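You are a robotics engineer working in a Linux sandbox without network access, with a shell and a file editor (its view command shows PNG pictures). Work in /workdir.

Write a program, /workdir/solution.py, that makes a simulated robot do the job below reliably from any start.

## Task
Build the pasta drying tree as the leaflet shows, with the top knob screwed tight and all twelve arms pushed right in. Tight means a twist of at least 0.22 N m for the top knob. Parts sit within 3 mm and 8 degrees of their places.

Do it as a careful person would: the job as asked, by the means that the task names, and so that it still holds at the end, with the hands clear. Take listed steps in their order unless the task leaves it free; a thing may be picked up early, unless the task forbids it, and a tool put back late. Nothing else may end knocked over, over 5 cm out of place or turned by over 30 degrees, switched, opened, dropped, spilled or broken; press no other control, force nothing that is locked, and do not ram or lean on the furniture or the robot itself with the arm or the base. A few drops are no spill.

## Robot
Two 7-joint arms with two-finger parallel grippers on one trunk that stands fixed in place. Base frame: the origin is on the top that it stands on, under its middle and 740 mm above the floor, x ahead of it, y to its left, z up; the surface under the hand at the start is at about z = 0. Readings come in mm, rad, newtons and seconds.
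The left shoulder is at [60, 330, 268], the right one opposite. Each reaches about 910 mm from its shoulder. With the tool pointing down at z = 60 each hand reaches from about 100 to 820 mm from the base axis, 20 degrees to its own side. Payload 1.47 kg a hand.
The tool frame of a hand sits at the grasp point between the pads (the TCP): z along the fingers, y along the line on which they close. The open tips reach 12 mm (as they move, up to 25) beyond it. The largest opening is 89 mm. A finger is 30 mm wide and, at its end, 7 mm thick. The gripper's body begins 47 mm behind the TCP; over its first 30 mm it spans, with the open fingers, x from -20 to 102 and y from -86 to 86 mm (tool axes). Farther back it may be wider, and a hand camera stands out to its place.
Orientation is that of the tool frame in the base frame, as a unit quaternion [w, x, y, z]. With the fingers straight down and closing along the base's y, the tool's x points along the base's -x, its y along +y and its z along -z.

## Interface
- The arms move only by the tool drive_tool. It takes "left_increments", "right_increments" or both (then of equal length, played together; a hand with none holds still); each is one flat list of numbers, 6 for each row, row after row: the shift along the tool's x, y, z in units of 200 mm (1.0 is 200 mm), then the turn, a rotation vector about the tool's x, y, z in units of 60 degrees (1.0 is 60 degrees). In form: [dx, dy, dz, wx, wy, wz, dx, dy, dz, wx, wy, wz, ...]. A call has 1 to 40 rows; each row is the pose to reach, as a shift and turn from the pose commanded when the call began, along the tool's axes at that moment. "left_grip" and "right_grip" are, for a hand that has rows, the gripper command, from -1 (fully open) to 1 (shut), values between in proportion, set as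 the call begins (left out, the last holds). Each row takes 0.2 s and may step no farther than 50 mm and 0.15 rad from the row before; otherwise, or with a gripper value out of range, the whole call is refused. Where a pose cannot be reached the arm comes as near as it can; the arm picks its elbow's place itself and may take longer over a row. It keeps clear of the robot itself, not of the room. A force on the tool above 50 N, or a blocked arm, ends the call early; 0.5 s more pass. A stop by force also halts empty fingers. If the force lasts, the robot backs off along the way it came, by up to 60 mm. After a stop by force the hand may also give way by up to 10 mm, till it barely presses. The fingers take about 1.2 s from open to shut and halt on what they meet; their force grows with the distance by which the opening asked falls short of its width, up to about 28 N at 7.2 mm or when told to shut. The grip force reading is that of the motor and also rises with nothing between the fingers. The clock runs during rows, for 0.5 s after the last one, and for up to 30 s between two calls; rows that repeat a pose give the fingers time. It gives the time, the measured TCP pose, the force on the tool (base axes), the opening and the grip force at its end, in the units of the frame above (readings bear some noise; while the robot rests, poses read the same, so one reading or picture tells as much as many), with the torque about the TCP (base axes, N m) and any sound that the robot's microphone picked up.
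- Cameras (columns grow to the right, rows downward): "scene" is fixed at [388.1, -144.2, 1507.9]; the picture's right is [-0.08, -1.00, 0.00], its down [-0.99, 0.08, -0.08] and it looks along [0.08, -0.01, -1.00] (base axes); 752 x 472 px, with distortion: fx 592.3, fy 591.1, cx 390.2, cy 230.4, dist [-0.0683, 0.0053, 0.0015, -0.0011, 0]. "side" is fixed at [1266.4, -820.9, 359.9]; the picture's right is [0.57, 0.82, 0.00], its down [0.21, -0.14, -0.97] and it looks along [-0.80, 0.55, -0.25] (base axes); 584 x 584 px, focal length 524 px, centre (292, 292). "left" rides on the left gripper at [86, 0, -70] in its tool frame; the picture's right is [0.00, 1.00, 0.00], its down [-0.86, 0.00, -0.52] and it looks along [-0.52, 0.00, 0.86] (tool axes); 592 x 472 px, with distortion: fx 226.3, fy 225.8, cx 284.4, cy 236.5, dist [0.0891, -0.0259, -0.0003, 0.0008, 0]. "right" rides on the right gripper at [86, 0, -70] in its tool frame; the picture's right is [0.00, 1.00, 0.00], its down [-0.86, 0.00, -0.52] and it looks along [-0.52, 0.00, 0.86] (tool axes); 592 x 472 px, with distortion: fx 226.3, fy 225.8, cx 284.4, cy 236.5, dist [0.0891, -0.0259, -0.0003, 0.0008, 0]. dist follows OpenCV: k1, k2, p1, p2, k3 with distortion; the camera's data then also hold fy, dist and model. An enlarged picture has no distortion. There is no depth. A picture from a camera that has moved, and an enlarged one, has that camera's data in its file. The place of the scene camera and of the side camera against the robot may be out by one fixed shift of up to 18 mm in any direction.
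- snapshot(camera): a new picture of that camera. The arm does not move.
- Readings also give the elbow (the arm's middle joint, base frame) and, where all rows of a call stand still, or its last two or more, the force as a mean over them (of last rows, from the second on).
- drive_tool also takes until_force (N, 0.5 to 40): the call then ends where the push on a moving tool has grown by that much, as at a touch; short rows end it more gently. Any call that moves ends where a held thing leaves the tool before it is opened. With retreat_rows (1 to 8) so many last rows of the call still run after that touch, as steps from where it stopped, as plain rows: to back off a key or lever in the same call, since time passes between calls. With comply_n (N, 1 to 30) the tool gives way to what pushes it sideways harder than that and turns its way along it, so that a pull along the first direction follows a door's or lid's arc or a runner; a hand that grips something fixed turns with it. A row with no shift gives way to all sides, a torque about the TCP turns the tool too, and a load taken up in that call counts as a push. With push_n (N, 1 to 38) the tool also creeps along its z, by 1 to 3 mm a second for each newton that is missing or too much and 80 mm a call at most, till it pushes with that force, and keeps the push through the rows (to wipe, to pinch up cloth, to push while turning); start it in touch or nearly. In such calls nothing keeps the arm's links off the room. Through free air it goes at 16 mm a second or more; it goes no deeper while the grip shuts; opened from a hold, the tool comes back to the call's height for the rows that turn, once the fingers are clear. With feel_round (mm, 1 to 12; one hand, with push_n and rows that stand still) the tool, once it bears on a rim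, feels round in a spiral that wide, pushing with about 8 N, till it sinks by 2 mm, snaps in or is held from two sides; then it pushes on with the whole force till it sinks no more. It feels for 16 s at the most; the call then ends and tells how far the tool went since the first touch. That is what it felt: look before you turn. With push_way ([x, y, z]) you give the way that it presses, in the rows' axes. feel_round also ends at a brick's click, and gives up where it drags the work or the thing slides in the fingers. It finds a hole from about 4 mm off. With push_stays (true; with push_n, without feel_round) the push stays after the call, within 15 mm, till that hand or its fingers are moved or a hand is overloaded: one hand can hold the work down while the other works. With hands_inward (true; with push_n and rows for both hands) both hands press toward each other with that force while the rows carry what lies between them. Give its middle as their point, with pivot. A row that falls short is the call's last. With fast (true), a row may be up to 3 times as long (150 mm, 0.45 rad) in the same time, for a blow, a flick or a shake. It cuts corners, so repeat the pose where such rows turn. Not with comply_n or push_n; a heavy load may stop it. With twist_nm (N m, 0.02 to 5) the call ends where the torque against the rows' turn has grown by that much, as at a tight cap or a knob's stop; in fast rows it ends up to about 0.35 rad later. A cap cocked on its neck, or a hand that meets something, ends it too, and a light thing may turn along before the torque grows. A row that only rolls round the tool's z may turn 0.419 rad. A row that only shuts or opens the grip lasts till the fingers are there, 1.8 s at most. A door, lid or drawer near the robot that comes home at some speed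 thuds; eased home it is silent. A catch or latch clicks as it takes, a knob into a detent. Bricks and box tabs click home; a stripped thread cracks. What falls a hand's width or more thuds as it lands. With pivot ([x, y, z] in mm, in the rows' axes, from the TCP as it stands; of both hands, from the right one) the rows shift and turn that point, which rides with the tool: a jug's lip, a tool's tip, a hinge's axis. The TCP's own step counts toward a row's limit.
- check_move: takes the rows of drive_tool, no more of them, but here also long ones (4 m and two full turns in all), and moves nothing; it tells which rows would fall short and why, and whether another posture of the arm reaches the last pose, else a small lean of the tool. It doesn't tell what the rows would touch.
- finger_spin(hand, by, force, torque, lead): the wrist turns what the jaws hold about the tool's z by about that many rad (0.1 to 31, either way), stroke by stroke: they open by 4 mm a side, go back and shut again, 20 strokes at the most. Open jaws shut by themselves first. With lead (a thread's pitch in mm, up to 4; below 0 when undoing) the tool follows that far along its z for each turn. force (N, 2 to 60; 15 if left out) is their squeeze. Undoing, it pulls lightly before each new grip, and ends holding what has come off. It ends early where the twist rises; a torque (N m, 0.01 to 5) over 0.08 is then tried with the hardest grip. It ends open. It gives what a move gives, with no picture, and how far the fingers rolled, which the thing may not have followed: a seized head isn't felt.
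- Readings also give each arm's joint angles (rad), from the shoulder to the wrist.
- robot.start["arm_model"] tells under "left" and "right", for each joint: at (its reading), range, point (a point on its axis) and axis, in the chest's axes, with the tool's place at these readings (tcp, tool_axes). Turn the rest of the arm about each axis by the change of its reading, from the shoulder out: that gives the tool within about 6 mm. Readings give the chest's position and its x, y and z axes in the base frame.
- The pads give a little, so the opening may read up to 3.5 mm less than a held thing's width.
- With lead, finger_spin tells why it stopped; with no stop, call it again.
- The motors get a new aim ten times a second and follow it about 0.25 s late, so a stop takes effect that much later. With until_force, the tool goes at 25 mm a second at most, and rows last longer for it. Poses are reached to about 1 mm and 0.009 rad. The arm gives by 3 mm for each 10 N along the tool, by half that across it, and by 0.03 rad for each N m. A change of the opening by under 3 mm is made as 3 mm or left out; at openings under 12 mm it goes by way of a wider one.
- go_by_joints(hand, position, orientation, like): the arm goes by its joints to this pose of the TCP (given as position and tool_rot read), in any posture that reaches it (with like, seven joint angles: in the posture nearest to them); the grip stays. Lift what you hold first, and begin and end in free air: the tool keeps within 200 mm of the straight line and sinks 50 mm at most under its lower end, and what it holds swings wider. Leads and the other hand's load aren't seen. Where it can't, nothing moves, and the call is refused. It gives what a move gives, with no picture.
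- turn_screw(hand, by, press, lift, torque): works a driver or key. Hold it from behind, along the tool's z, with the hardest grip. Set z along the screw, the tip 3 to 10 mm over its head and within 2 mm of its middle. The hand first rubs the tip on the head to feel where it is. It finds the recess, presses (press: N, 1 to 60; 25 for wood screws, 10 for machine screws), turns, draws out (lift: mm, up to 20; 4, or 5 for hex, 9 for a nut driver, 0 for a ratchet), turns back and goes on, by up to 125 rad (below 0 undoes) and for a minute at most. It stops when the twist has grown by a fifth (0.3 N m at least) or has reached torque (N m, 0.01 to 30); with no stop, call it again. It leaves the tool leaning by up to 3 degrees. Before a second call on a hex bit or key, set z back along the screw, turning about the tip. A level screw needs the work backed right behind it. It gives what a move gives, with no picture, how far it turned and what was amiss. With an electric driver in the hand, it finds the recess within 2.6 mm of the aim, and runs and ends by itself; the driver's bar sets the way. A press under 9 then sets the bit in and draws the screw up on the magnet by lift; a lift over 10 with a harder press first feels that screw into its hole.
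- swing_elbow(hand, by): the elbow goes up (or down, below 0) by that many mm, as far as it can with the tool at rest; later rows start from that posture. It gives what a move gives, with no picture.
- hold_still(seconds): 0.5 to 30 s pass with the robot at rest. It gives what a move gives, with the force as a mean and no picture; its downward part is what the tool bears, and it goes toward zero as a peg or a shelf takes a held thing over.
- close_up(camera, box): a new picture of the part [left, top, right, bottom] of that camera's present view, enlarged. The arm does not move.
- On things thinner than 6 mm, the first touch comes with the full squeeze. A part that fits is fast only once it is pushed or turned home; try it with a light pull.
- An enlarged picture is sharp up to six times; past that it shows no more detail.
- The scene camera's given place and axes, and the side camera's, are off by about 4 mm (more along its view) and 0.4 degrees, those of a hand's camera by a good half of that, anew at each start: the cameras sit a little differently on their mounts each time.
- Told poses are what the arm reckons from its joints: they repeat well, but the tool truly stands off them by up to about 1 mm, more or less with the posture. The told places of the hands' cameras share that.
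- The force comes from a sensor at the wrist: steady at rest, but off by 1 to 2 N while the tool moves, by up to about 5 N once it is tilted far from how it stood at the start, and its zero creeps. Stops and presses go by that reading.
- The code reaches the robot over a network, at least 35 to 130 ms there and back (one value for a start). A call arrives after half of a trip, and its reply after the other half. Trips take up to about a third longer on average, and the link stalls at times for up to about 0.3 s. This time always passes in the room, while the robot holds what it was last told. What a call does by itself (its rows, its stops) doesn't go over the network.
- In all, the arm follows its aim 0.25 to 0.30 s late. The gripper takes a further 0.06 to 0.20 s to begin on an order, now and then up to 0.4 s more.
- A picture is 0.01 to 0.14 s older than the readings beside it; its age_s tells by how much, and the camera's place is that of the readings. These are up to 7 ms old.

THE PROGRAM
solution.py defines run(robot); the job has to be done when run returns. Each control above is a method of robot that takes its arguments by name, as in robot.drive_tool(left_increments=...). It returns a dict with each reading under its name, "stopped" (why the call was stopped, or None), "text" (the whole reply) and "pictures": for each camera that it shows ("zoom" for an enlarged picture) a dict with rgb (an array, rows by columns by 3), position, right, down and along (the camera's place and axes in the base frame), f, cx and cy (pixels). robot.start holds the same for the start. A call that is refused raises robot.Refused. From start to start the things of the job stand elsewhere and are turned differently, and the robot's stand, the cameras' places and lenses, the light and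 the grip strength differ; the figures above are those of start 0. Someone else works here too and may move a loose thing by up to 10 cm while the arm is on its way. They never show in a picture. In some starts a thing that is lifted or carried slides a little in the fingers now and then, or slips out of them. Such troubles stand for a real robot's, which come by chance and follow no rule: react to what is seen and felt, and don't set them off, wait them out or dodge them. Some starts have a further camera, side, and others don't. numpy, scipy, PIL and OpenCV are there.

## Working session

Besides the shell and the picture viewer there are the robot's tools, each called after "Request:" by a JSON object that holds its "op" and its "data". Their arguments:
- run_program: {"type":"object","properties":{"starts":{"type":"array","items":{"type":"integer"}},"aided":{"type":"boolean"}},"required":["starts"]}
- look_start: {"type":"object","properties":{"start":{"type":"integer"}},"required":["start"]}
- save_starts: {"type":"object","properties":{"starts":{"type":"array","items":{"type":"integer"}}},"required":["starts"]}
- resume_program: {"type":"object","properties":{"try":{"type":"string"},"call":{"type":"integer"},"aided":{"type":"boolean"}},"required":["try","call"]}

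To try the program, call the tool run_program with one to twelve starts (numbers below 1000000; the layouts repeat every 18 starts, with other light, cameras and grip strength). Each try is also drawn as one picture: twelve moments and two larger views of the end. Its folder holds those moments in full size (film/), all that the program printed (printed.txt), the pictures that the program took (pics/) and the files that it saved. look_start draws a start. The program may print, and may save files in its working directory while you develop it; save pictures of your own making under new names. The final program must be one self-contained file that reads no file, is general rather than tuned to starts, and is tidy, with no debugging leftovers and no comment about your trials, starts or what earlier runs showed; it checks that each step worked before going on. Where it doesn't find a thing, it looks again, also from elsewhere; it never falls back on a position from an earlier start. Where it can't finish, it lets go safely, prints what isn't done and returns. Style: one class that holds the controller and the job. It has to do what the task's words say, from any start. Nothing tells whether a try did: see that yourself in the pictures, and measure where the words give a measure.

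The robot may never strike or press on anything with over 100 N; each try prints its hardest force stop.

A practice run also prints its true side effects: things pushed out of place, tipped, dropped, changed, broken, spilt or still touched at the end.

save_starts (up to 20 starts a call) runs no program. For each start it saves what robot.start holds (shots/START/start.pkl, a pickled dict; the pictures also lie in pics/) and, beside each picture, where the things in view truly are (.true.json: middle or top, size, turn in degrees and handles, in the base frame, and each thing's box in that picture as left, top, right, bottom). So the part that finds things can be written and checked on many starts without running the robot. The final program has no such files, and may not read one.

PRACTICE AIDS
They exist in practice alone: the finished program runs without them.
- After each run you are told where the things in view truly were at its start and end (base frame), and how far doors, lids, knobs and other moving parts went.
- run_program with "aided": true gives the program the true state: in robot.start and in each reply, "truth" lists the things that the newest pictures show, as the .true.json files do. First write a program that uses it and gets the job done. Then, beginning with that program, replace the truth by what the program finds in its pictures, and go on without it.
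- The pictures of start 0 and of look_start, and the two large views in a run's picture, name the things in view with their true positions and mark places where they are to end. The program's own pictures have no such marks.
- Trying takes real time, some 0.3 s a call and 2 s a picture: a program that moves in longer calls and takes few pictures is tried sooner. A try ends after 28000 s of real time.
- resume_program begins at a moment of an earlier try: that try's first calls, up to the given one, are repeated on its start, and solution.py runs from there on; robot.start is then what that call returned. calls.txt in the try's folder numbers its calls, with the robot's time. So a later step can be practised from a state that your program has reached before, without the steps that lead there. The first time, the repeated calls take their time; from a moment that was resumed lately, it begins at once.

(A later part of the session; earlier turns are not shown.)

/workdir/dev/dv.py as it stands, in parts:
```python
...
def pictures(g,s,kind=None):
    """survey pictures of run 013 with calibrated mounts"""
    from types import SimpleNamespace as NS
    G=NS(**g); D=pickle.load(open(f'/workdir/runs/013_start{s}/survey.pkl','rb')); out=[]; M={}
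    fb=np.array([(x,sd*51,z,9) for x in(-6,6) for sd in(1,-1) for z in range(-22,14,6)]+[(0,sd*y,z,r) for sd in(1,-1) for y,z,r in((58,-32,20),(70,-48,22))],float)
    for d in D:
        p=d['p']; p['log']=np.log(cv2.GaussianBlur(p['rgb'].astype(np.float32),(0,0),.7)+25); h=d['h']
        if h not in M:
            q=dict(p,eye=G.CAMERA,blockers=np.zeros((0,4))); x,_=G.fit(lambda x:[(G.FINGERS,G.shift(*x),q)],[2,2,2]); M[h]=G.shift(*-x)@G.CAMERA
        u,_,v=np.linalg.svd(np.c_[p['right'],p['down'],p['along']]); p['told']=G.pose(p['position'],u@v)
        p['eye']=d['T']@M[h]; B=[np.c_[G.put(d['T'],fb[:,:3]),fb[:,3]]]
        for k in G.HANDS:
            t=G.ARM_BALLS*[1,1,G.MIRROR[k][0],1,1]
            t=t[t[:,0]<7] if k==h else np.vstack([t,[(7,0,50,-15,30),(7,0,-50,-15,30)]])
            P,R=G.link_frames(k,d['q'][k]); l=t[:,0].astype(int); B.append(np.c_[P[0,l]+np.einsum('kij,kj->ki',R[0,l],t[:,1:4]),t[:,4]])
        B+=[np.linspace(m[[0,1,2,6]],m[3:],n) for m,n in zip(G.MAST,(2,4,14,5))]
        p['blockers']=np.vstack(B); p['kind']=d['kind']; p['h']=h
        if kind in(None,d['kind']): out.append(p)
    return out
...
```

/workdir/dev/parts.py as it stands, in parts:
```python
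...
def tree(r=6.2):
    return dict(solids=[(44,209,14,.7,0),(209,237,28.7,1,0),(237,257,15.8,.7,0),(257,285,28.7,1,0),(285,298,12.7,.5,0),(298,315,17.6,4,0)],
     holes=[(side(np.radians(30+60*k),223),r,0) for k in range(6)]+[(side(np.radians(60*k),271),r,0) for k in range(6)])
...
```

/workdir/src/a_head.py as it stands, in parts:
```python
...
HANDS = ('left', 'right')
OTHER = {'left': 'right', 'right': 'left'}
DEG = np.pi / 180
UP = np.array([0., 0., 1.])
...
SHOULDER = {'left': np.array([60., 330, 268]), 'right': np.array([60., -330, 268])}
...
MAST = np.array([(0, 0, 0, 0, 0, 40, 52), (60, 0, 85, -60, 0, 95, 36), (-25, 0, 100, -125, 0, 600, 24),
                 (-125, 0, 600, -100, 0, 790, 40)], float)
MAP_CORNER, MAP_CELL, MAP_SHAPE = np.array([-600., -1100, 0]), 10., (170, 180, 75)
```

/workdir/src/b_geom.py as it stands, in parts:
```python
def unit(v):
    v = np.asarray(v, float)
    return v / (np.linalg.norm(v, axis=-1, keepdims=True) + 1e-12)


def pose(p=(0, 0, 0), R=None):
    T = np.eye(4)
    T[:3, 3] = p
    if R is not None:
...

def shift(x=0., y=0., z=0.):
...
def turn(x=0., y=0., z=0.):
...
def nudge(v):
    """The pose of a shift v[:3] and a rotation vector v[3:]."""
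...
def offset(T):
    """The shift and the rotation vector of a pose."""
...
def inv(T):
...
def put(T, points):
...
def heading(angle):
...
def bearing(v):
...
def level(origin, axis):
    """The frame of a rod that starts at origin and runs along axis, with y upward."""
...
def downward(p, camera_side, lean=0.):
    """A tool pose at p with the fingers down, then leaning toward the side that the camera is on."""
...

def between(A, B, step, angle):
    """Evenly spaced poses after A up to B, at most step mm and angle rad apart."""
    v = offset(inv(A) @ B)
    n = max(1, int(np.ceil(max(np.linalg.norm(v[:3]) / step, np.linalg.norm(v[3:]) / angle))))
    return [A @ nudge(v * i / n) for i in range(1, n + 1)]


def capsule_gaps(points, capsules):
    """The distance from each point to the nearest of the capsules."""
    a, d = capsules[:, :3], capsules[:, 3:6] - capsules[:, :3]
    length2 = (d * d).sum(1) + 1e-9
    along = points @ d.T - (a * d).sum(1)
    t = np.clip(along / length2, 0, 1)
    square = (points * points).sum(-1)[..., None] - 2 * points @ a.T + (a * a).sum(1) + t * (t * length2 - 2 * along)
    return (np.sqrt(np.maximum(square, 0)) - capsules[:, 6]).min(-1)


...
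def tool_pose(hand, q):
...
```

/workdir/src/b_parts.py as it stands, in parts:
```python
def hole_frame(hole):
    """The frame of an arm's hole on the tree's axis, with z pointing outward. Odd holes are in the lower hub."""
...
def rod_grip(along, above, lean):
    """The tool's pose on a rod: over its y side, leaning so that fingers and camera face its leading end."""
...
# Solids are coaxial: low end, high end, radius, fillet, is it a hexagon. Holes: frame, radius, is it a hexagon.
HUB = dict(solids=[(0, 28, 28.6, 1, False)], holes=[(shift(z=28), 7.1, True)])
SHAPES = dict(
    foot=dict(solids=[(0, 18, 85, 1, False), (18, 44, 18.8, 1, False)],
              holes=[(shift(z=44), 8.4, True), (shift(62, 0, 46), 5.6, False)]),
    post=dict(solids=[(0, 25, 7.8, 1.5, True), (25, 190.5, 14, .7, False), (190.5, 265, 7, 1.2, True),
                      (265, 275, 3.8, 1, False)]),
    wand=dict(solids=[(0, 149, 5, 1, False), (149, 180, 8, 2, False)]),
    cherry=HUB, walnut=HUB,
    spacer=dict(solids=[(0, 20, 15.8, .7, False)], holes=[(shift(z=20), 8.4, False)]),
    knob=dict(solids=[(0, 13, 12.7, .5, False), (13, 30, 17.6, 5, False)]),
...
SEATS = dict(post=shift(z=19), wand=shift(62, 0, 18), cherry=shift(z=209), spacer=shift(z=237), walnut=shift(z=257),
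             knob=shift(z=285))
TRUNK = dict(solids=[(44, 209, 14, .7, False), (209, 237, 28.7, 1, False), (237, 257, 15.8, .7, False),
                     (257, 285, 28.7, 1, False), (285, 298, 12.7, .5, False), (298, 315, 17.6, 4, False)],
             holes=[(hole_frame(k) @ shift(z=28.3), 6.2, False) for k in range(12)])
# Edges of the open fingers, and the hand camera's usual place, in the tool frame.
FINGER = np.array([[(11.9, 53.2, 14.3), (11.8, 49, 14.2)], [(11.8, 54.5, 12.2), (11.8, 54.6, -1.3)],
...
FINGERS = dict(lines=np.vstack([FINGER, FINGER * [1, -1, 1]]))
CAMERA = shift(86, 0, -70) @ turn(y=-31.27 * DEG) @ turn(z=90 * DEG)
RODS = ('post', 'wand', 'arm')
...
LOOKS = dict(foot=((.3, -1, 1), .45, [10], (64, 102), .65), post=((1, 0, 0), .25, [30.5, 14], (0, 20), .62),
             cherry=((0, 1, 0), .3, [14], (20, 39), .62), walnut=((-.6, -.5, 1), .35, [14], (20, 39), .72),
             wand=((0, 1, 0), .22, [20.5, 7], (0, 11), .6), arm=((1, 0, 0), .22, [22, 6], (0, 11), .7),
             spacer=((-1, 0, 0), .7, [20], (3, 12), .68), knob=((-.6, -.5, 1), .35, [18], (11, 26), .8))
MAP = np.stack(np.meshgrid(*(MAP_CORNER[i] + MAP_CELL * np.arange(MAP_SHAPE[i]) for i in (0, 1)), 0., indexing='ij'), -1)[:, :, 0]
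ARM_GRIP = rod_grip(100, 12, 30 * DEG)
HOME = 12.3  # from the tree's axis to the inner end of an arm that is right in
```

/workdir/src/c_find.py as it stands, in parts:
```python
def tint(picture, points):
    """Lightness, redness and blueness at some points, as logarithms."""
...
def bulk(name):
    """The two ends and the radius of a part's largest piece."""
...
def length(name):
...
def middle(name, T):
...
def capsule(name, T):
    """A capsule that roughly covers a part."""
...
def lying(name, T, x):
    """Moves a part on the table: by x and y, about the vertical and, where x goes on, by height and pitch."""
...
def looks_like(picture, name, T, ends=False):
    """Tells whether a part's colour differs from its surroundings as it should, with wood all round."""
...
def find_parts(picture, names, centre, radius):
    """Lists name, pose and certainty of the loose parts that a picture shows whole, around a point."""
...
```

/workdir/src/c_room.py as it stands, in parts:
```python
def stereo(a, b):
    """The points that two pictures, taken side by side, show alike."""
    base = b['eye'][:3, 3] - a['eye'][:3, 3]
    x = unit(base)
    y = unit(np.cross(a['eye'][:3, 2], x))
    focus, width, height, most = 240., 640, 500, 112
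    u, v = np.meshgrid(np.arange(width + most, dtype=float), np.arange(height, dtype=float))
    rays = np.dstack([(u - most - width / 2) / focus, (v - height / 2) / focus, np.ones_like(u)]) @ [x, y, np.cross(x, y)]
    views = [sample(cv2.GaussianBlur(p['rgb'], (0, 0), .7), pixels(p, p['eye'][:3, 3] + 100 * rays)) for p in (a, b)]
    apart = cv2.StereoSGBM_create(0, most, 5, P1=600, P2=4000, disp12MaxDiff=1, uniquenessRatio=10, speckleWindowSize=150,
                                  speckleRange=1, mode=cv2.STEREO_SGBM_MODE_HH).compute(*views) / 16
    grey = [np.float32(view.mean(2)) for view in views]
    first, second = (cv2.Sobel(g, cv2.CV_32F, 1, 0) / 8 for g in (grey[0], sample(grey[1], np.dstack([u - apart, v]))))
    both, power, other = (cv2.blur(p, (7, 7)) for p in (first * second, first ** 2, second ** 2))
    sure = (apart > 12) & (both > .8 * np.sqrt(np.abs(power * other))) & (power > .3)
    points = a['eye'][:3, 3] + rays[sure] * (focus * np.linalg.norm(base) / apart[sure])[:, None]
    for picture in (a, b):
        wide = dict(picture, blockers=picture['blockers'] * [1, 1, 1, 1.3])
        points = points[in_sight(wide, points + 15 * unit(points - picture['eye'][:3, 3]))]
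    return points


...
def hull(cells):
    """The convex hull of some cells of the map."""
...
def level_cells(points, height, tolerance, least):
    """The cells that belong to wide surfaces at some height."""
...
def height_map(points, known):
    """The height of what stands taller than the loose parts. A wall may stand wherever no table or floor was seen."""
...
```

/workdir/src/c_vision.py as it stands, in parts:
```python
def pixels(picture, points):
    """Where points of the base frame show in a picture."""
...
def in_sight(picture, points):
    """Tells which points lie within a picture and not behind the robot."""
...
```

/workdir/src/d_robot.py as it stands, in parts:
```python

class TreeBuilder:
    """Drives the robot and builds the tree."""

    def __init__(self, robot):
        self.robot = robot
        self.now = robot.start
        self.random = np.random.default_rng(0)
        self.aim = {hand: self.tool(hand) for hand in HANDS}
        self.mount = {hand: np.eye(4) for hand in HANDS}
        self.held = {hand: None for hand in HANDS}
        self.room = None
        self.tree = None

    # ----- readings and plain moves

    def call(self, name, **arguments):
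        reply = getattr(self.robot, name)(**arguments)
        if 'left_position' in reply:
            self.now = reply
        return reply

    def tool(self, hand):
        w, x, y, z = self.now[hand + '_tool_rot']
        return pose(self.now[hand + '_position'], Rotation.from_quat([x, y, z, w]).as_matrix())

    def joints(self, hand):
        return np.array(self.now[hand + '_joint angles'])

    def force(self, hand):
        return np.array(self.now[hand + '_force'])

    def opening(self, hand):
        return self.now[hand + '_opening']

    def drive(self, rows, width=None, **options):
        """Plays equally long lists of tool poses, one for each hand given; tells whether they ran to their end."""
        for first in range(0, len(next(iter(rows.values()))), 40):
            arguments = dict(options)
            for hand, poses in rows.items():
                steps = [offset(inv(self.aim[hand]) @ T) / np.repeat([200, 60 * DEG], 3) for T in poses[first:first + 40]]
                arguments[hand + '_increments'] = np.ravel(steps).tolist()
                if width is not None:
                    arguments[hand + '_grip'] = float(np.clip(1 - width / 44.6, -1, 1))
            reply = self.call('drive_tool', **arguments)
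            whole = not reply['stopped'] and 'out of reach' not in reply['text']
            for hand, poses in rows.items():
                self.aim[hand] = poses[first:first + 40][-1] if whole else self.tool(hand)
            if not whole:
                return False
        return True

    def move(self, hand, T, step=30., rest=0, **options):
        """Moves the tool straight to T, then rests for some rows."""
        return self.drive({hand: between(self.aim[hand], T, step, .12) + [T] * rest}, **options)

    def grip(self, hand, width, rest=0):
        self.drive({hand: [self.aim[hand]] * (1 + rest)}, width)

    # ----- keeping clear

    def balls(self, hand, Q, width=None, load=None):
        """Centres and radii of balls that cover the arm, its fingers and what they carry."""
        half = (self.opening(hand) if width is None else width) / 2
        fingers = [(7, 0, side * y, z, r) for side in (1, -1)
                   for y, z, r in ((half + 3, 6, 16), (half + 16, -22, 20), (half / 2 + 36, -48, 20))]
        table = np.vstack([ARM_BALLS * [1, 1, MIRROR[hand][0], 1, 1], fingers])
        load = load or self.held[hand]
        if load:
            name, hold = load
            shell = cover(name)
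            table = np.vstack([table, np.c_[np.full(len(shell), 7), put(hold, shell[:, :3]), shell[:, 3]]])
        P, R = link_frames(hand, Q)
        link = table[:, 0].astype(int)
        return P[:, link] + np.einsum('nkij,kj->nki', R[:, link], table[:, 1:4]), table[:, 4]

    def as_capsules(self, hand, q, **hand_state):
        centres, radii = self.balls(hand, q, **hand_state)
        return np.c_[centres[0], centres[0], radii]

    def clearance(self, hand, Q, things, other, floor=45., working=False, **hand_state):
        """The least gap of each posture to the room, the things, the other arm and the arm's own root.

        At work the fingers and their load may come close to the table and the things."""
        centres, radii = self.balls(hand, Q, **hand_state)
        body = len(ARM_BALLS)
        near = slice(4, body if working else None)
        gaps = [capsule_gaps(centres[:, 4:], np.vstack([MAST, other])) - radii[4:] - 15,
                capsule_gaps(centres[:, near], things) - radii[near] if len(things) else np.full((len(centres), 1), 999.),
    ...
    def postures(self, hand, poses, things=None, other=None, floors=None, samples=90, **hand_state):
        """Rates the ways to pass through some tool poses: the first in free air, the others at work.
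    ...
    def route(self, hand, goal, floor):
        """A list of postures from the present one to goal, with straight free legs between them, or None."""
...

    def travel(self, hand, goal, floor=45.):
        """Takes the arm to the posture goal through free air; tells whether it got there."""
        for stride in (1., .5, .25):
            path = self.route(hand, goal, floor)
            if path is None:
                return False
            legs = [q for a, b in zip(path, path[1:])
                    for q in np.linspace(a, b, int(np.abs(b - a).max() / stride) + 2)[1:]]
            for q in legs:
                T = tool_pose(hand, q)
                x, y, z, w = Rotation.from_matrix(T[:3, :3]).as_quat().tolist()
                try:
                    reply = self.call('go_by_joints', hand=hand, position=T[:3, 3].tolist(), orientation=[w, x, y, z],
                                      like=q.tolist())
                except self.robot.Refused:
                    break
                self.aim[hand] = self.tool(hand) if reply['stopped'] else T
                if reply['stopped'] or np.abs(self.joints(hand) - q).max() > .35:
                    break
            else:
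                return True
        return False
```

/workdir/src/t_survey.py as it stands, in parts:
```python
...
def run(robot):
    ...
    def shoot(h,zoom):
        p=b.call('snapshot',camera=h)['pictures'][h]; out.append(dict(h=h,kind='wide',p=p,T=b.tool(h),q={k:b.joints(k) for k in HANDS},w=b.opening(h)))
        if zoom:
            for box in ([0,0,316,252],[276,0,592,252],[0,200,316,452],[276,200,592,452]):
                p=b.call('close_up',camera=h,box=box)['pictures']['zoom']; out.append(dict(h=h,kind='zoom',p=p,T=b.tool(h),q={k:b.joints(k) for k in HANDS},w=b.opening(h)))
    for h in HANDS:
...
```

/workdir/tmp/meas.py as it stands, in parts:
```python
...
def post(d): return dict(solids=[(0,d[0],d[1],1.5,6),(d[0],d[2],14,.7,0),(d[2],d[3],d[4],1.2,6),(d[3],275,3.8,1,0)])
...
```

```bash
cd /workdir && python - <<'E'
s=open('src/d_robot.py').read()
i=s.index("class TreeBuilder"); j=s.index("    # ----- keeping clear")
s=s[:i]+'''class TreeBuilder:
    """Drives the robot and builds the tree. A step that fails raises RuntimeError and can be tried again."""

    def __init__(self, robot):
        self.robot = robot
        self.now = robot.start
        self.random = np.random.default_rng(0)
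        self.lens, self.mount = {}, {}  # for each hand: a whole picture of its camera, and that camera's place
        self.held = dict.fromkeys(HANDS)  # name and pose in the tool frame
        self.cloud = np.zeros((0, 3))  # points of the room
        self.known = np.zeros(MAP_SHAPE[:2], bool)  # cells that the robot has been over
        self.room = None  # the distance to the nearest furniture, for each cell and height
        self.table = np.zeros(MAP_SHAPE[:2], bool)
        self.bare = np.zeros(MAP_SHAPE[:2], bool)
        self.unseen = np.ones(MAP_SHAPE[:2])
        self.loose = []  # name, pose and certainty of the parts on the table
        self.slots = []  # empty places in the racks
        self.tree = None  # the foot's frame, once it stands where the tree is built
        self.fitted, self.tight = [], False
        self.arms = {}  # for each filled hole: is its arm right in

    # ----- readings and plain moves

    def call(self, name, **arguments):
        reply = getattr(self.robot, name)(**arguments)
        if 'left_position' in reply:
            self.now = reply
        return reply

    def tool(self, hand):
        w, x, y, z = self.now[hand + '_tool_rot']
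        return pose(self.now[hand + '_position'], Rotation.from_quat([x, y, z, w]).as_matrix())

    def joints(self, hand):
        return np.array(self.now[hand + '_joint angles'])

    def force(self, hand):
        return np.array(self.now[hand + '_force'])

    def opening(self, hand):
        return self.now[hand + '_opening']

    def drive(self, rows, width=None, **options):
        """Plays equally long lists of tool poses, one for each hand given; tells whether they ran to their end."""
        for first in range(0, len(next(iter(rows.values()))), 40):
            arguments = dict(options)
            for hand, poses in rows.items():
                steps = [offset(inv(self.tool(hand)) @ T) / np.repeat([200, 60 * DEG], 3) for T in poses[first:first + 40]]
                arguments[hand + '_increments'] = np.ravel(steps).tolist()
                if width is not None:
                    arguments[hand + '_grip'] = float(np.clip(1 - width / 44.6, -1, 1))
            reply = self.call('drive_tool', **arguments)
            if reply['stopped'] or 'out of reach' in reply['text']:
                return False
        return True

    def move(self, goals, step=25., rest=1, **options):
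        """Moves the tools straight to their goals, then rests for some rows."""
        ways = {hand: offset(inv(self.tool(hand)) @ T) for hand, T in goals.items()}
        n = 1 + int(max(max(np.linalg.norm(v[:3]) / step, np.linalg.norm(v[3:]) / .1) for v in ways.values()))
        return self.drive({hand: [self.tool(hand) @ nudge(v * min(i / n, 1)) for i in range(1, n + 1 + rest)]
                           for hand, v in ways.items()}, **options)

    def rise(self, hands, height, step=25., **options):
        return self.move({hand: shift(z=height) @ self.tool(hand) for hand in hands}, step, 0, **options)

    def grip(self, hands, width, rest=0):
        self.drive({hand: [self.tool(hand)] * (1 + rest) for hand in hands}, width)

    def lower(self, hand, goal, force, careful=(0, 12)):
        """Goes to goal till the tool meets something, slowest within the given distances from it; tells if it got there."""
        start, rows = self.tool(hand), []
        way = offset(inv(goal) @ start)
        whole = left = np.linalg.norm(way[:3])
        while left > 0:
            left = max(0, left - (2 if careful[0] <= left - 2 <= careful[1] else 5))
            rows.append(goal @ nudge(way * left / whole))
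        return self.drive({hand: rows + [goal]}, until_force=force)

'''+s[j:]
s=s.replace('''                self.aim[hand] = self.tool(hand) if reply['stopped'] else T
                if reply['stopped'] or np.abs(self.joints(hand) - q).max() > .35:
                    break
''','''                if reply['stopped']:
                    self.back_off(hand, came)
                    return False
                came = self.joints(hand)
                if np.abs(came - q).max() > .35:
                    break
''')
i=s.index("    def travel(self")
s=s[:i]+'''    def swing(self, hand, q):
        """Takes the arm by its joints to a posture close by; tells whether it got there."""
        T, came = tool_pose(hand, q), self.joints(hand)
        x, y, z, w = Rotation.from_matrix(T[:3, :3]).as_quat().tolist()
        try:
            reply = self.call('go_by_joints', hand=hand, position=T[:3, 3].tolist(), orientation=[w, x, y, z], like=q.tolist())
        except self.robot.Refused:
            return False
        if reply['stopped']:
            self.move({hand: tool_pose(hand, .3 * came + .7 * self.joints(hand))})
            raise RuntimeError(f'the {hand} arm met something')
        return np.abs(self.joints(hand) - q).max() < .35

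    def travel(self, hand, goal, floor=45.):
        """Takes the arm to the posture goal through free air; tells whether it got there."""
        for stride in (1., .5, .25):
            path = self.route(hand, goal, floor)
            if path is None:
                return False
            if all(self.swing(hand, q) for a, b in zip(path, path[1:])
                   for q in np.linspace(a, b, int(np.abs(b - a).max() / stride) + 2)[1:]):
                return True
        return False

    def distinct(self, hand, cost, ways, most):
        """Some clearly different ways that are cheap and near to the arm's posture, with their costs."""
        cost, chosen = cost + .12 * ((ways[:, 0] - self.joints(hand)) ** 2).sum(1), []
        for i in np.argsort(cost):
            if len(chosen) < most and all(np.abs(ways[i, 0] - ways[j, 0]).max() > .2 + 1.5 / most for j in chosen):
                chosen.append(i)
        return cost[chosen], ways[chosen]

    def make_way(self, hand, zone, margin=45):
        """Takes an arm out of a zone of capsules, unless it is clear of it."""
        def gaps(Q):
            centres, radii = self.balls(hand, Q)
            return (capsule_gaps(centres[:, 7:], zone) - radii[7:]).min(1)

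        if gaps(self.joints(hand))[0] > margin:
            return
        other = self.as_capsules(OTHER[hand], self.joints(OTHER[hand]))
        outward = np.sign(SHOULDER[hand][1])
        options = [self.postures(hand, [downward(SHOULDER[hand] + radius * heading(outward * way * DEG) + rise * UP, side * DEG)],
                                 other=other, samples=30)
                   for radius, rise in ((260, 260), (400, 220)) for way in (-10, 20, 50, 80) for side in (0, 120, 240)]
        cost, ways = (np.concatenate(part) for part in zip(*options))
        if len(cost):
            cost = cost + (np.maximum(0, margin + 80 - gaps(ways[:, 0])) / 40) ** 2
            any(self.travel(hand, way[0]) for way in self.distinct(hand, cost, ways, 3)[1])

    def enter(self, hand, way, view=()):
        """Takes the arm to the first posture of a way, with the other arm clear of that way and of a view."""
        zone = np.vstack([self.as_capsules(hand, q) for q in way] + list(view))
        self.make_way(OTHER[hand], zone, 30)
        if self.travel(hand, way[0]):
            return True
        passage = [self.as_capsules(hand, q) for q in np.linspace(self.joints(hand), way[0], 6)]
        self.make_way(OTHER[hand], np.vstack([zone] + passage), 120)
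        return self.travel(hand, way[0])

    def reach(self, hand, poses, view=(), **options):
        """Takes the tool to the first of the poses, in a posture from which it can pass through the others."""
        if not any(self.enter(hand, way, view) for way in self.distinct(hand, *self.postures(hand, poses, **options), 3)[1]):
            raise RuntimeError(f'the {hand} hand found no way')

    def effort(self, hand, poses, **options):
        """The cost of the best way through some poses, from where the arm is."""
        return min(self.distinct(hand, *self.postures(hand, poses, samples=45, **options), 1)[0], default=np.inf)

    def standing(self):
        """Capsules for as much of the tree as is built."""
        if self.tree is None:
            return np.zeros((0, 7))
        return np.array([capsule(name, self.tree @ SEATS[name]) for name in self.fitted]
                        + [capsule('arm', self.tree @ hole_frame(hole) @ shift(z=HOME + 3)) for hole in self.arms]
                        ).reshape(-1, 7)
'''
open('src/d_robot.py','w').write(s)
s=open('src/b_geom.py').read()
i=s.index("def between"); j=s.index("def capsule_gaps")
s=s[:i]+s[j:]
s+='''

def fingertip(width):
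    """How far the fingers reach beyond the TCP at some opening."""
    return 24.7 - 12.7 * (width / 89) ** 2


def beads(capsules):
    """Balls along capsules, as rows of centre and radius."""
    return np.vstack([np.zeros((0, 4))] + [np.linspace(c[[0, 1, 2, 6]], c[3:], int(np.linalg.norm(c[3:6] - c[:3]) / c[6]) + 2)
                                           for c in capsules])
'''
open('src/b_geom.py','w').write(s)
s=open('src/b_parts.py').read()
s=s.replace('''HUB = dict(solids=[(0, 28, 28.6, 1, False)], holes=[(shift(z=28), 7.1, True)])
''','''ARM_HOLES = [(hole_frame(hole) @ shift(z=28.3), 6.2, False) for hole in range(12)]
''').replace('''    cherry=HUB, walnut=HUB,
''','''    **{name: dict(solids=[(0, 28, 28.6, 1, False)],
                  holes=[(shift(z=28), 7.1, True)] + [(shift(z=-z) @ T, *rest) for T, *rest in ARM_HOLES[odd::2]])
       for name, z, odd in (('cherry', 209, 1), ('walnut', 257, 0))},
''').replace("holes=[(shift(z=44), 8.4, True), (shift(62, 0, 46), 5.6, False)]),","holes=[(shift(z=44), 8.4, True), (shift(62, 0, 44), 5.6, False)]),")
i=s.index("TRUNK = dict"); j=s.index("# Edges of the open")
s=s[:i]+'''CUP = dict(solids=[(0, 26, 9, .5, False)], holes=[(shift(z=26), 5.6, False)])
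'''+s[j:]
s+='''# What the fingers take hold of: its width, their opening before, and the TCP's height on a standing part.
GRIPS = dict(foot=(37.6, 56, 42), post=(28, 46, None), wand=(10, 26, None), cherry=(57.2, 73, 35), spacer=(31.6, 48, 28),
             walnut=(57.2, 73, 30), knob=(35.2, 51, 36), arm=(12, 24, None))
'''
open('src/b_parts.py','w').write(s)
E
cat > src/e_see.py <<'E'

    # ----- seeing

    def picture(self, hand, points=None):
        """A picture by a hand's camera: a whole one, or one enlarged around some points."""
        if points is None:
            picture = self.lens[hand] = self.call('snapshot', camera=hand)['pictures'][hand]
        else:
            at = pixels(dict(self.lens[hand], eye=self.tool(hand) @ self.mount[hand]), points)
            size = np.array(self.lens[hand]['rgb'].shape[1::-1])
            half = np.clip(np.ptp(at, axis=0) / 2 + 14, 42, size / 2)
            centre = np.clip((at.max(0) + at.min(0)) / 2, half, size - half)
            box = np.rint(np.r_[centre - half, centre + half]).tolist()
            picture = self.call('close_up', camera=hand, box=box)['pictures']['zoom']
        half, tip = self.opening(hand) / 2, fingertip(self.opening(hand))
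        fingers = np.array([(x, side * y, z, r) for side in (1, -1) for x, y, z, r in
                            [(x, half + 7, tip - back, 8.5) for x in (-7, 7) for back in range(4, 46, 6)]
                            + [(0, half + 18, tip - 52, 20), (0, half / 2 + 46, -48, 22)]])
        fingers[:, :3] = put(self.tool(hand), fingers[:, :3])
        arms = [self.as_capsules(h, self.joints(h))[:21 if h == hand else None, 3:] for h in HANDS]
        return dict(picture, eye=self.tool(hand) @ self.mount.get(hand, CAMERA), blockers=np.vstack([fingers, beads(MAST), *arms]),
                    log=np.log(cv2.GaussianBlur(np.float32(picture['rgb']), (0, 0), .7) + 25))

    def calibrate(self, hand):
        """Finds the camera's place on the hand from where it shows the open fingers."""
        pictures = [dict(self.picture(hand), eye=CAMERA, blockers=np.zeros((0, 4)))]
        x, share = fit(lambda x: [(FINGERS, shift(*x), picture) for picture in pictures], [2.5] * 3)
        self.log('calibrate', hand, x, share)  #D
        self.mount[hand] = shift(*-x) @ CAMERA
        if share.mean() < .7:
            self.rise([hand], 40)
            raise RuntimeError(f'the {hand} camera does not show the fingers clearly')

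    def chart(self, hand, end):
        """Takes two pictures, here and at the pose end, and adds what they show to the map of the room."""
        first = self.picture(hand)
        self.move({hand: end})
        if np.linalg.norm(self.tool(hand)[:3, 3] - end[:3, 3]) < 30:
            points = stereo(first, self.picture(hand))[::2]
            if self.tree is not None:
                points = points[np.linalg.norm((points - self.tree[:3, 3])[:, :2], axis=1) > 210]
            self.cloud = np.vstack([self.cloud, points])
        for h in HANDS:
            for x, y, _, radius in np.vstack([self.as_capsules(h, self.joints(h))[:, 3:], np.r_[SHOULDER[h], 130]]):
                self.known |= np.hypot(MAP[..., 0] - x, MAP[..., 1] - y) < radius + 30
        heights = height_map(self.cloud, self.known)
        self.room = MAP_CELL * ndimage.distance_transform_edt(heights[..., None] <= np.arange(MAP_SHAPE[2]) * MAP_CELL)
        self.table = hull(level_cells(self.cloud, 0, 12, 1)) & (heights == 0)

    def glance(self, target):
        """Looks down on a place from high up, and notes the parts and the bare table there."""
        options = []
        for hand in (hand for hand in HANDS if not self.held[hand]):
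            inward = unit((SHOULDER[hand] + (350, 0, 0) - target) * (1, 1, 0))
            for aside, height in ((0, 600), (130, 560), (260, 520)):
                eye = target + aside * inward + height * UP
                for side in self.random.random() + np.arange(8) * 45 * DEG:
                    T = turn(*np.cross(-UP, unit(target - eye))) @ downward((0, 0, 0), side, 13 * DEG)
                    T = shift(*(eye - put(T, CAMERA[:3, 3]))) @ T
                    poses = [T @ shift(y=-90), T]
                    options.append((self.effort(hand, poses, floors=[330] * 2) + aside / 110, hand, poses))
        self.unseen[np.linalg.norm(MAP - target, axis=2) < 130] *= .4
        cost, hand, poses = min(options, key=lambda option: option[0], default=(np.inf, None, None))
        self.log('glance', target, hand, cost)  #D
        if cost == np.inf:
            return
        eye = put(poses[1], CAMERA[:3, 3])
        cone = [np.r_[target, target + (eye - target) * part, radius] for part, radius in ((.3, 200), (.9, 60))]
        self.reach(hand, poses, cone, floors=[330] * 2)
        if self.opening(hand) < 85:
            self.grip([hand], 90)
        self.chart(hand, poses[1])
        corners = [(x, y, 100) for x in (-72, 72) for y in (-95, 8)]
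        picture = self.picture(hand, put(self.tool(hand) @ self.mount[hand], corners))
        picture['blockers'] = np.vstack([picture['blockers'], beads(self.standing())])
        names = [name for name in LOOKS if name not in self.fitted and (name != 'foot' or self.tree is None)]
        found = find_parts(picture, names, target, 420)
        self.log('  found', [(name, round(share, 2)) for name, _, share in found])  #D
        for name, T, share in found:
            self.note(name, T, share - .5 * (1 - unit(picture['eye'][:3, 3] - middle(name, T))[2]))
        seen = in_sight(picture, MAP) & (unit(MAP - picture['eye'][:3, 3])[..., 2] < -.75)
        self.unseen *= 1 - .9 * ndimage.uniform_filter(np.float32(ndimage.binary_erosion(seen, iterations=4)), 9)
        if (seen & self.table).sum() > 100:
            tints = tint(picture, MAP)
            self.bare |= seen & (np.abs(tints - np.median(tints[seen & self.table], 0)) < (.4, .15, .15)).all(2)

    def note(self, name, T, certainty):
        """Keeps a part in mind, unless a surer sighting contradicts it."""
        def clashes(other, S, _):
            if other == name != 'arm':
                return True
            core = np.linspace(*put(T, np.outer([.25, .75], UP) * length(name)), 9)
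            return np.median(capsule_gaps(core * (1, 1, 0), capsule(other, S)[None] * (1, 1, 0, 1, 1, 0, 1))) < 9

        rivals = [part for part in self.loose if clashes(*part)]
        if all(part[2] <= certainty for part in rivals):
            self.forget(*rivals)
            self.loose.append((name, T, certainty))

    def forget(self, *parts):
        self.loose = [part for part in self.loose if not any(part is gone for gone in parts)]

    def suspect(self, place, radius):
        """Makes the next search begin around a place."""
        self.unseen = np.maximum(self.unseen, .2 + 6 * (np.linalg.norm((MAP - place)[..., :2], axis=2) < radius))

    def search(self, wanted, looks, sure=0.):
        """Looks over the table till as many of each part are known as wanted; tells whether they are."""
        within = np.min([np.linalg.norm((MAP - SHOULDER[hand])[..., :2], axis=2) for hand in HANDS], 0)
        for look in range(looks + 1):
            if all(sum(part[0] == name and part[2] > sure for part in self.loose) >= n for name, n in wanted.items()):
                return True
            if look < looks:
                need = ndimage.gaussian_filter(self.unseen * self.table * (within < 800) * (within > 80), 11)
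                self.glance(MAP[np.unravel_index(np.argmax(need), need.shape)])
        return False

    def find(self, name):
        if not self.search({name: 1}, 9):
            raise RuntimeError(f'the {name} is nowhere to be seen')
        return next(part for part in self.loose if part[0] == name)

    def measure(self, hand, part):
        """Looks closely at a loose part under the hand and returns what is now known of it."""
        name, T, _ = part
        picture = self.picture(hand, put(T, np.vstack([rim(bulk(name)[2] + 8, False, 8)[0] + z * UP for z in (-8, length(name) + 8)])))
        guesses = [shift(z=height - middle(name, T)[2]) @ T for height in LOOKS[name][2]] if name in RODS else []
        fits = []
        for guess in [T] + [guess for guess in guesses if abs(guess[2, 3] - T[2, 3]) > 3]:
            sigma = [6, 6, .04, 5, .04] if name in RODS else [6, 6, .06 if name == 'foot' else .3]
            x, share = fit(lambda x: [(SHAPES[name], lying(name, guess, x), picture)], sigma)
            fits.append((share[0], lying(name, guess, x)))
        share, T = max(fits, key=lambda f: f[0])
        self.log('measure', name, middle(name, T), np.degrees([bearing(T[:3, 2 * (name in RODS)]), T[2, 2] * (name in RODS)]), [round(f[0], 2) for f in fits], looks_like(picture, name, T, name in RODS))  #D
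        self.draw(picture, [(SHAPES[name], T)])  #D
        self.forget(part)
        if share < .6 or not looks_like(picture, name, T, name in RODS):
            self.suspect(middle(name, part[1]), 130)
            raise RuntimeError(f'the {name} is not where it was')
        self.note(name, T, 2.)
        return self.loose[-1]

    def still_holds(self, hand):
        """Makes sure that the fingers still hold their part."""
        name = self.held[hand][0]
        if abs(self.opening(hand) - GRIPS[name][0]) > 4:
            self.held[hand] = None
            self.suspect(self.tool(hand)[:3, 3], 200)
            raise RuntimeError(f'the {name} is not in the {hand} hand as it should be')

    def check_hold(self, hand, also=np.zeros((0, 3))):
        """Measures how the part sits in the fingers, from a picture that also shows some points. Returns the picture."""
        self.still_holds(hand)
        name, hold = self.held[hand]
        near = np.vstack([rim(bulk(name)[2] + 3, False, 8)[0] + z * UP for z in (-3, min(length(name), 90))])
        picture, tool = self.picture(hand, np.vstack([put(self.tool(hand) @ hold, near), also])), self.tool(hand)

        def scene(x):
            return [(SHAPES[name], tool @ nudge(x) @ hold, picture)]

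        twist = .005 if name in RODS else .04
        x, share = fit(scene, [3, .4, 3, .005, .06, twist])
        self.log('  hold', hand, name, x[:3], np.degrees(x[3:]), share)  #D
        if np.linalg.norm(x[:3]) < 2 and abs(x[4]) < 2 * DEG:
            x, share = fit(scene, [.3, .3, .3, .004, .003, twist], False)
            self.log('      ', x[:3], np.degrees(x[3:]), share)  #D
        self.draw(picture, [scene(x)[0][:2]])  #D
        self.held[hand] = name, nudge(x) @ hold
        return picture

    def locate(self, hand, picture, shapes, frame, sigma):
        """Corrects a frame by a picture of the shapes that stand in it; sigma is for its shift and its turn."""
        load = [(SHAPES[self.held[hand][0]], self.tool(hand) @ self.held[hand][1], picture)] if self.held[hand] else []

        def scene(x):
            return [(shape, frame @ nudge(x) @ T, picture) for shape, T in shapes] + load

        x, share = fit(scene, sigma)
        self.log('  locate', hand, x[:3], np.degrees(x[3:]), share)  #D
        self.draw(picture, [entry[:2] for entry in scene(x)])  #D
        if share[0] < .45:
            raise RuntimeError('the tree does not look as it should')
        return frame @ shift(*x[:3]) @ turn(z=x[5])

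    def stack(self, above, holes=()):
        """The shape of the trunk as far as it is built, from some height up."""
        solids = [(max(low + SEATS[name][2, 3], above), high + SEATS[name][2, 3], *rest) for name in self.fitted if name != 'wand'
                  for low, high, *rest in SHAPES[name]['solids'] if high + SEATS[name][2, 3] > above]
        return dict(solids=solids, holes=[ARM_HOLES[hole] for hole in holes])
E
cat > src/f_job.py <<'E'

    # ----- taking and putting down

    def grips(self, name, T, awkward=False):
        """Poses of the tool in a loose part's frame; awkward ones serve only to bring the part to a better place."""
        if name not in RODS:
            return [downward(UP * GRIPS[name][2], side * 30 * DEG, lean * DEG)
                    for lean in ((0, -25, 25, -45) if awkward else (0,)) for side in range(12)]
        if name == 'arm':
            grip = rod_grip(75, 24.5 - min(middle(name, T)[2] + 1, 9), 0) if awkward else ARM_GRIP
            return [grip, shift(z=150) @ turn(y=np.pi) @ grip]
        along, above = (120, 8) if name == 'post' else (95, 16)
        return [rod_grip(along, max(above, 27 - middle(name, T)[2]), lean * DEG) for lean in (30, 20, 40)]

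    def rate_grips(self, hand, part, grips):
        """Lists cost and grip for the ways in which a hand can take a part, best first."""
        name, T, _ = part
        width, rated = GRIPS[name][1], []
        others = np.array([capsule(*other[:2]) for other in self.loose if other is not part] + [np.r_[[-1e4] * 6, 0]])
        tips = [(x, side * (width / 2 + 5), fingertip(width) - 5) for x in (-9, 0, 9) for side in (1, -1)]
        for i, grip in enumerate(grips):
            at = put(T @ grip, tips)
            cost = (max(0, 13 - capsule_gaps(at, others).min()) / 3) ** 2 + 3 * (i > 0) * (name in ('post', 'wand'))
            if name not in RODS:
                cost += 4 * (1 + (T @ grip)[2, 2]) + 2 * (1 - self.bare[cell(at)].mean())
            cost += self.effort(hand, [shift(z=70) @ T @ grip, T @ grip], width=width)
            rated += [(cost, grip)] * int(cost < np.inf)
        return sorted(rated, key=lambda option: option[0])

    def hover(self, hand, part, grip):
        """Brings the open hand over a part and measures that part."""
        name, T, _ = part
        above = shift(z=70) @ T @ grip
        view = [np.r_[middle(name, T), put(above, CAMERA[:3, 3]), 70]]
        if self.opening(hand) > GRIPS[name][1] + 20:
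            self.grip([hand], GRIPS[name][1])
        self.reach(hand, [above, T @ grip], view, width=GRIPS[name][1])
        self.move({hand: above}, width=GRIPS[name][1], rest=2)
        return self.measure(hand, part)

    def take(self, hand, part, grips):
        """Takes the part under the hand, with the one of the grips that is nearest to the hand's pose."""
        name, T, _ = part
        goal = min((T @ grip for grip in grips), key=lambda G: np.linalg.norm(offset(inv(self.tool(hand)) @ G)[3:]))
        if name not in RODS:
            goal = pose(goal[:3, 3], self.tool(hand)[:3, :3])
        self.move({hand: shift(z=42) @ goal})
        if not self.lower(hand, goal, 5):
            self.rise([hand], 1.5)
        short = self.tool(hand)[2, 3] - goal[2, 3]
        if short < 6:
            self.grip([hand], 0, 2)
        self.log('take', hand, name, offset(inv(goal) @ self.tool(hand))[:3], self.opening(hand))  #D
        self.forget(part)
        if short >= 6 or abs(self.opening(hand) - GRIPS[name][0]) > 3.5:
            self.grip([hand], GRIPS[name][1])
            self.rise([hand], 80)
            self.suspect(middle(name, T), 130)
            raise RuntimeError(f'the {hand} hand did not get hold of the {name}')
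        hold = inv(self.tool(hand)) @ T
        centre = (0, 0, np.clip((inv(T) @ goal)[2, 3], 0, length(name)))
        self.held[hand] = name, shift(y=-put(hold, centre)[1]) @ hold
        if name not in RODS:
            self.bare[np.linalg.norm(MAP - T[:3, 3], axis=2) < bulk(name)[2] + 20] = True
        if name != 'foot':
            self.rise([hand], 12, 6)
            self.rise([hand], 70)
            self.still_holds(hand)

    def let_go(self, hand, back=0., up=75.):
        """Opens the fingers and takes them clear: back along themselves, then up."""
        self.grip([hand], GRIPS[self.held[hand][0]][1], 1)
        self.held[hand] = None
        if back:
            self.move({hand: self.tool(hand) @ shift(z=-back)}, 15, 0)
        self.rise([hand], up, 15)

    def set_down(self, hand, places):
        """Puts the held part at the handiest of some places, and returns that place."""
        name, hold = self.held[hand]
        place = min(places, key=lambda T: self.effort(hand, [shift(z=80) @ T @ inv(hold), T @ inv(hold)]))
        self.reach(hand, [shift(z=80) @ place @ inv(hold), place @ inv(hold)])
        self.check_hold(hand)
        goal = place @ inv(self.held[hand][1])
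        self.move({hand: shift(z=30) @ goal})
        self.lower(hand, shift(z=-1.5) @ goal, 3)
        self.let_go(hand)
        self.note(name, place, 2.)
        return place

    def free_places(self, radius, ignore=()):
        """The places where a disc could stand on the bare table, if some parts were gone."""
        bare = self.bare.copy()
        for part in self.loose:
            gaps = capsule_gaps(MAP, capsule(*part[:2])[None] * (1, 1, 0, 1, 1, 0, 1))
            if any(part is gone for gone in ignore):
                bare |= gaps < 20
        for part in self.loose:
            if not any(part is gone for gone in ignore):
                bare &= capsule_gaps(MAP, capsule(*part[:2])[None] * (1, 1, 0, 1, 1, 0, 1)) > 4
        bare = ndimage.median_filter(bare, 3) & ndimage.binary_erosion(self.table, iterations=2)
        if self.tree is not None:
            bare &= np.linalg.norm(MAP - self.tree[:3, 3] * (1, 1, 0), axis=2) > 110
        return ndimage.distance_transform_edt(bare) * MAP_CELL > radius

    def handy_places(self, hand, name, avoid=None):
        """Some poses on the bare table for a part, well within a hand's reach."""
        places = MAP[self.free_places(length(name) / 2 + 15 if name in RODS else 52)]
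        if avoid is not None:
            places = places[np.linalg.norm(places - avoid, axis=1) > 140]
        if not len(places):
            raise RuntimeError(f'there is no room to put the {name} down')
        cost = np.abs(np.linalg.norm((places - SHOULDER[hand])[:, :2], axis=1) - 420) + np.maximum(0, 250 - places[:, 0])
        spots = places[np.argsort(cost + 80 * self.random.random(len(cost)))[:3]]
        if name in RODS:
            return [level(at + bulk(name)[2] * UP, heading(k * 60 * DEG)) @ shift(z=-length(name) / 2) for at in spots for k in range(6)]
        return [shift(*at) @ turn(z=k * 60 * DEG) for at in spots for k in range(6)]

    def holder(self, name):
        return next((hand for hand in HANDS if self.held[hand] and self.held[hand][0] == name), None)

    def fetch(self, name, awkward=False, then=lambda hand: 0):
        """Takes a part with the hand that suits it and what follows; returns that hand, or None if neither can."""
        if self.holder(name):
            return self.holder(name)
        part = self.find(name)
        options = [(cost + then(hand), hand, grip) for hand in HANDS if not self.held[hand]
                   for cost, grip in self.rate_grips(hand, part, self.grips(*part[:2], awkward))[:1]]
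        cost, hand, grip = min(options, key=lambda option: option[0], default=(np.inf, None, None))
        self.log('fetch', name, [(h, round(c, 1)) for c, h, _ in options])  #D
        if cost == np.inf:
            return None
        part = self.hover(hand, part, grip)
        self.take(hand, part, self.grips(*part[:2], awkward))
        return hand

    def move_aside(self, name, avoid=None):
        hand = self.fetch(name, True)
        if not hand:
            raise RuntimeError(f'the {name} is out of reach')
        self.set_down(hand, self.handy_places(hand, name, avoid))

    # ----- the foot and the trunk

    def choose_site(self, foot):
        """A place for the tree at which the hands can face each other over a wide enough angle."""
        here = foot[1][:3, 3] * (1, 1, 0)
        movable = [part for part in self.loose if part[0] not in RODS]
        places = np.vstack([here, MAP[::2, ::2][self.free_places(98, movable)[::2, ::2]]])
        reach = np.array([np.linalg.norm((places - SHOULDER[hand])[:, :2], axis=1) for hand in HANDS])
        toil = np.linalg.norm(places - here, axis=1) / 400 + 2.5 * (places != here).any(1) + sum(
            np.linalg.norm(places - T[:3, 3], axis=1) < 105 + bulk(name)[2] for name, T, _ in movable if name != 'foot') * (places != here).any(1)
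        guess = toil + (np.maximum(0, 330 - reach.min(0)) + np.maximum(0, reach.max(0) - 720) + np.maximum(0, 280 - places[:, 0])) / 40
        rated = []
        for i in np.argsort(guess):
            if len(rated) < 8 and all(np.linalg.norm(places[i] - place) > 35 for _, place in rated):
                ease = np.array([self.pair_effort(shift(*places[i]) @ turn(z=angle), 0) for angle in FACINGS])
                rated.append((ndimage.maximum_filter1d(ease, 6, mode='constant', cval=np.inf).min() + toil[i], places[i]))
                self.log('site', places[i], rated[-1][0], toil[i], ease.round(1))  #D
                if rated[0][0] < 4:
                    break
        return min(rated, key=lambda option: option[0])[1]

    def place_foot(self):
        if not self.holder('foot'):
            foot = self.find('foot')
            self.site = self.choose_site(foot)
            if np.linalg.norm(self.site[:2] - foot[1][:2, 3]) < 5:
                self.forget(foot)
                self.tree = foot[1]
                return
            for name, T, _ in self.loose:
                if name not in RODS + ('foot',) and np.linalg.norm(self.site - T[:3, 3]) < 105 + bulk(name)[2]:
                    self.move_aside(name, self.site)
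        hand = self.fetch('foot', True)
        if not hand:
            raise RuntimeError('the foot is out of reach')
        start = self.tool(hand) @ self.held[hand][1]
        here = start[:3, 3] * (1, 1, 0)
        posts = np.array([(0, 0, 0, 0, 0, 0, 55)] + [np.r_[np.tile(SHOULDER[h] * (1, 1, 0), 2), 64] for h in HANDS])
        ways = [np.vstack([np.linspace(here, via, 12), np.linspace(via, self.site, 12)])
                for via in [(here + self.site) / 2] + [here + 150 * heading(k * 15 * DEG) for k in range(24)]]
        way = max(ways, key=lambda way: min(capsule_gaps(way[3:], posts).min(), 110) - np.linalg.norm(way[12] - self.site) / 100)
        height = 8 if self.free_places(80)[cell(way)].all() else 40
        self.make_way(OTHER[hand], np.array([np.r_[place, place + 400 * UP, 130] for place in way[::4]]))
        self.rise([hand], height, 5)
        for place in (way[12], self.site):
            self.still_holds(hand)
            self.move({hand: shift(*(place - (self.tool(hand) @ self.held[hand][1])[:3, 3]) * (1, 1, 0)) @ self.tool(hand)}, 15)
        self.still_holds(hand)
        self.lower(hand, shift(z=-height - 3) @ self.tool(hand), 14)
        T = self.tool(hand) @ self.held[hand][1]
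        self.let_go(hand)
        self.tree = self.measure(hand, ('foot', shift(*T[:2, 3]) @ turn(z=bearing(T[:3, 0])), 1))[1]
        self.forget(self.loose[-1])

    def seatings(self, name, hold):
        """For each turn in which a part fits: that turn, and the tool's poses on the way there."""
        entry = 44 if name in RODS else 294
        heights = np.array([entry + (60 if name in RODS else 65), entry + 30, SEATS[name][2, 3] + 6 * (name == 'cherry')])
        count = 6 if name in ('post', 'cherry', 'walnut') else 12
        for spin in np.arange(count) * 2 * np.pi / count:
            poses = [self.tree @ shift(SEATS[name][0, 3], 0, z) @ turn(z=spin) @ inv(hold) for z in heights]
            yield spin, poses + [poses[-1] @ shift(z=-55)] * (name in RODS)

    def seating_effort(self, hand, name, hold, poses):
        """The cost of fitting a part by some poses; the wand's fingers have to pass the post."""
        cost = self.effort(hand, poses, load=(name, hold))
        if name == 'wand':
            cost += 6 * max(0, .3 + poses[-1][:3, 2] @ self.tree[:3, 0])
        return cost

    def mount_part(self, name):
        """Puts one of the trunk's parts in its place. The knob stays in the fingers."""
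        def then(hand):
            hold = inv(self.grips(name, shift(z=22))[0])
            return min(self.seating_effort(hand, name, hold, poses) for _, poses in self.seatings(name, hold))

        hand = self.fetch(name, then=then)
        if not hand:
            self.move_aside(name)
            hand = self.fetch(name, then=then)
        if not hand:
            raise RuntimeError(f'the {name} is out of reach')
        hold = self.held[hand][1]
        spin, poses = min(self.seatings(name, hold), key=lambda option: self.seating_effort(hand, name, hold, option[1]))
        entry = shift(SEATS[name][0, 3], 0, 44 if name in RODS else 294)
        self.reach(hand, poses, [np.r_[put(self.tree @ entry, (0, 0, 0)), put(poses[0], CAMERA[:3, 3]), 50]])
        for twist in np.array([0, 0, 7, -7, 18, -18]) * DEG:
            depth = self.slide_in(hand, name, entry, spin + twist)
            self.log('seat', name, depth, self.force(hand))  #D
            if depth < 3:
                break
        else:
            self.rise([hand], 60)
            raise RuntimeError(f'the {name} does not go in')
        if name != 'knob':
            self.let_go(hand, *((55, 40) if name in RODS else (0, 365 - self.tool(hand)[2, 3])))
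        self.fitted.append(name)

    def slide_in(self, hand, name, entry, spin):
        """Aims the held part at its place and lowers it; tells how far short of its place it stopped."""
        def tool_at(frame, height):
            return frame @ shift(z=height) @ turn(z=spin) @ inv(self.held[hand][1])

        frame = self.tree @ entry
        self.move({hand: tool_at(frame, 30 if name in RODS else 65)}, 15)
        if name == 'post':
            shapes, shown, sigma = [(SHAPES['foot'], inv(entry))], (26, -26, 4), [6, 6, .5, 1e-4, 1e-4, .08]
        elif name == 'wand':
            shapes, shown, sigma = [(CUP, shift(z=-26))], (20, -26, 4), [4, 4, .5, 1e-4, 1e-4, 1e-4]
        else:
            shapes, shown, sigma = [(self.stack(185), inv(entry))], (30, -75, 4), [4, 4, .5, .01, .01, .05]
        points = put(frame, np.vstack([rim(shown[0], False, 8)[0] + z * UP for z in shown[1:]]))
        frame = self.locate(hand, self.check_hold(hand, points), shapes, frame, sigma)
        if name != 'wand':
            self.tree = frame @ inv(entry)
            self.tree[2, 3] = 0
        self.move({hand: tool_at(frame, 12)}, 15)
        self.move({hand: tool_at(frame, 4)}, 4)
        seat = SEATS[name][2, 3] - entry[2, 3] + {'cherry': 6, 'knob': 7.5}.get(name, 0)
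        self.lower(hand, tool_at(frame, seat - 3 * (name != 'cherry')), 5, (0, 100) if name in RODS + ('knob',) else (-seat - 16, 100))
        return (inv(frame) @ self.tool(hand) @ self.held[hand][1])[2, 3] - seat

    def twist(self, hand):
        """The torque that holds the tool back from turning clockwise."""
        return -np.array(self.now[hand + '_torque']) @ self.tool(hand)[:3, 2]

    def screw_knob(self):
        """Turns the knob down in strokes till it is tight."""
        hand = self.holder('knob')

        def roll(angle, step, lead=0., rest=0, **options):
            start, n = self.tool(hand), int(abs(angle) / step) + 1
            rows = [start @ shift(z=lead * angle * i / n / (2 * np.pi)) @ turn(z=angle * i / n) for i in range(1, n + 1)]
            return self.drive({hand: rows + rows[-1:] * rest}, **options)

        for stroke in range(24):
            if stroke:
                self.grip([hand], 48)
                roll(-2.2 - self.joints(hand)[6], .4)
                self.grip([hand], 0, 1)
            zero = self.twist(hand)
            free = roll(max(2.2 - self.joints(hand)[6], .5), .25, 1.25, twist_nm=.12)
            self.log('stroke', stroke, self.tool(hand)[:3, 3], self.joints(hand), self.force(hand), round(self.twist(hand) - zero, 3), self.opening(hand), self.now['stopped'])  #D
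            if not free:
                for _ in range(12):
                    roll(.02, .03, rest=2)
                    self.log('   ', round(self.twist(hand) - zero, 3), self.joints(hand)[6], self.tool(hand)[2, 3])  #D
                    if self.twist(hand) - zero > .32:
                        self.tight = True
                        self.let_go(hand, up=60)
                        return
        self.let_go(hand, up=60)
        raise RuntimeError('the knob does not get tight')
E
cat > src/g_arms.py <<'E'

    # ----- the arms

    def pair_poses(self, tree, hole, turns=()):
        """For each hand, the tool's poses at two opposite holes; the right hand has the hole named."""
        frames = {hand: hole_frame(hole + 6 * (hand == 'left')) for hand in HANDS}
        if len(turns):
            return {hand: [shift(z=70 * (i == 0)) @ tree @ turn(z=angle) @ frame @ shift(z=HOME) @ ARM_GRIP
                           for i, angle in enumerate([0, 0, *turns])] for hand, frame in frames.items()}
        return {hand: [shift(z=z) @ tree @ frame @ shift(z=out) @ ARM_GRIP for z, out in ((70, 45), (0, HOME), (0, 90))]
                for hand, frame in frames.items()}

    def plan_pair(self, tree, hole, turns=(), samples=90):
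        """The cost of the best postures for both hands at a pair of holes, and those postures."""
        rims = [put(tree, rim(158, False, 12)[0] + z * UP) for z in (223, 271)[:2 - hole % 2]]
        things = np.vstack([capsule(name, tree @ SEATS[name]) for name in SEATS]
                           + [np.c_[ring, np.roll(ring, 1, 0), np.full(12, 8)] for ring in rims])
        found = {}
        for hand, poses in self.pair_poses(tree, hole, turns).items():
            cost, ways = self.postures(hand, poses, things, samples=samples, width=24)
            if not len(cost):
                return np.inf, None
            ways = self.distinct(hand, cost, ways, 12)[1][:, :, :]
            found[hand] = ways
        return self.best_pair(found, things)
E
echo
```

```text
(no output)
```

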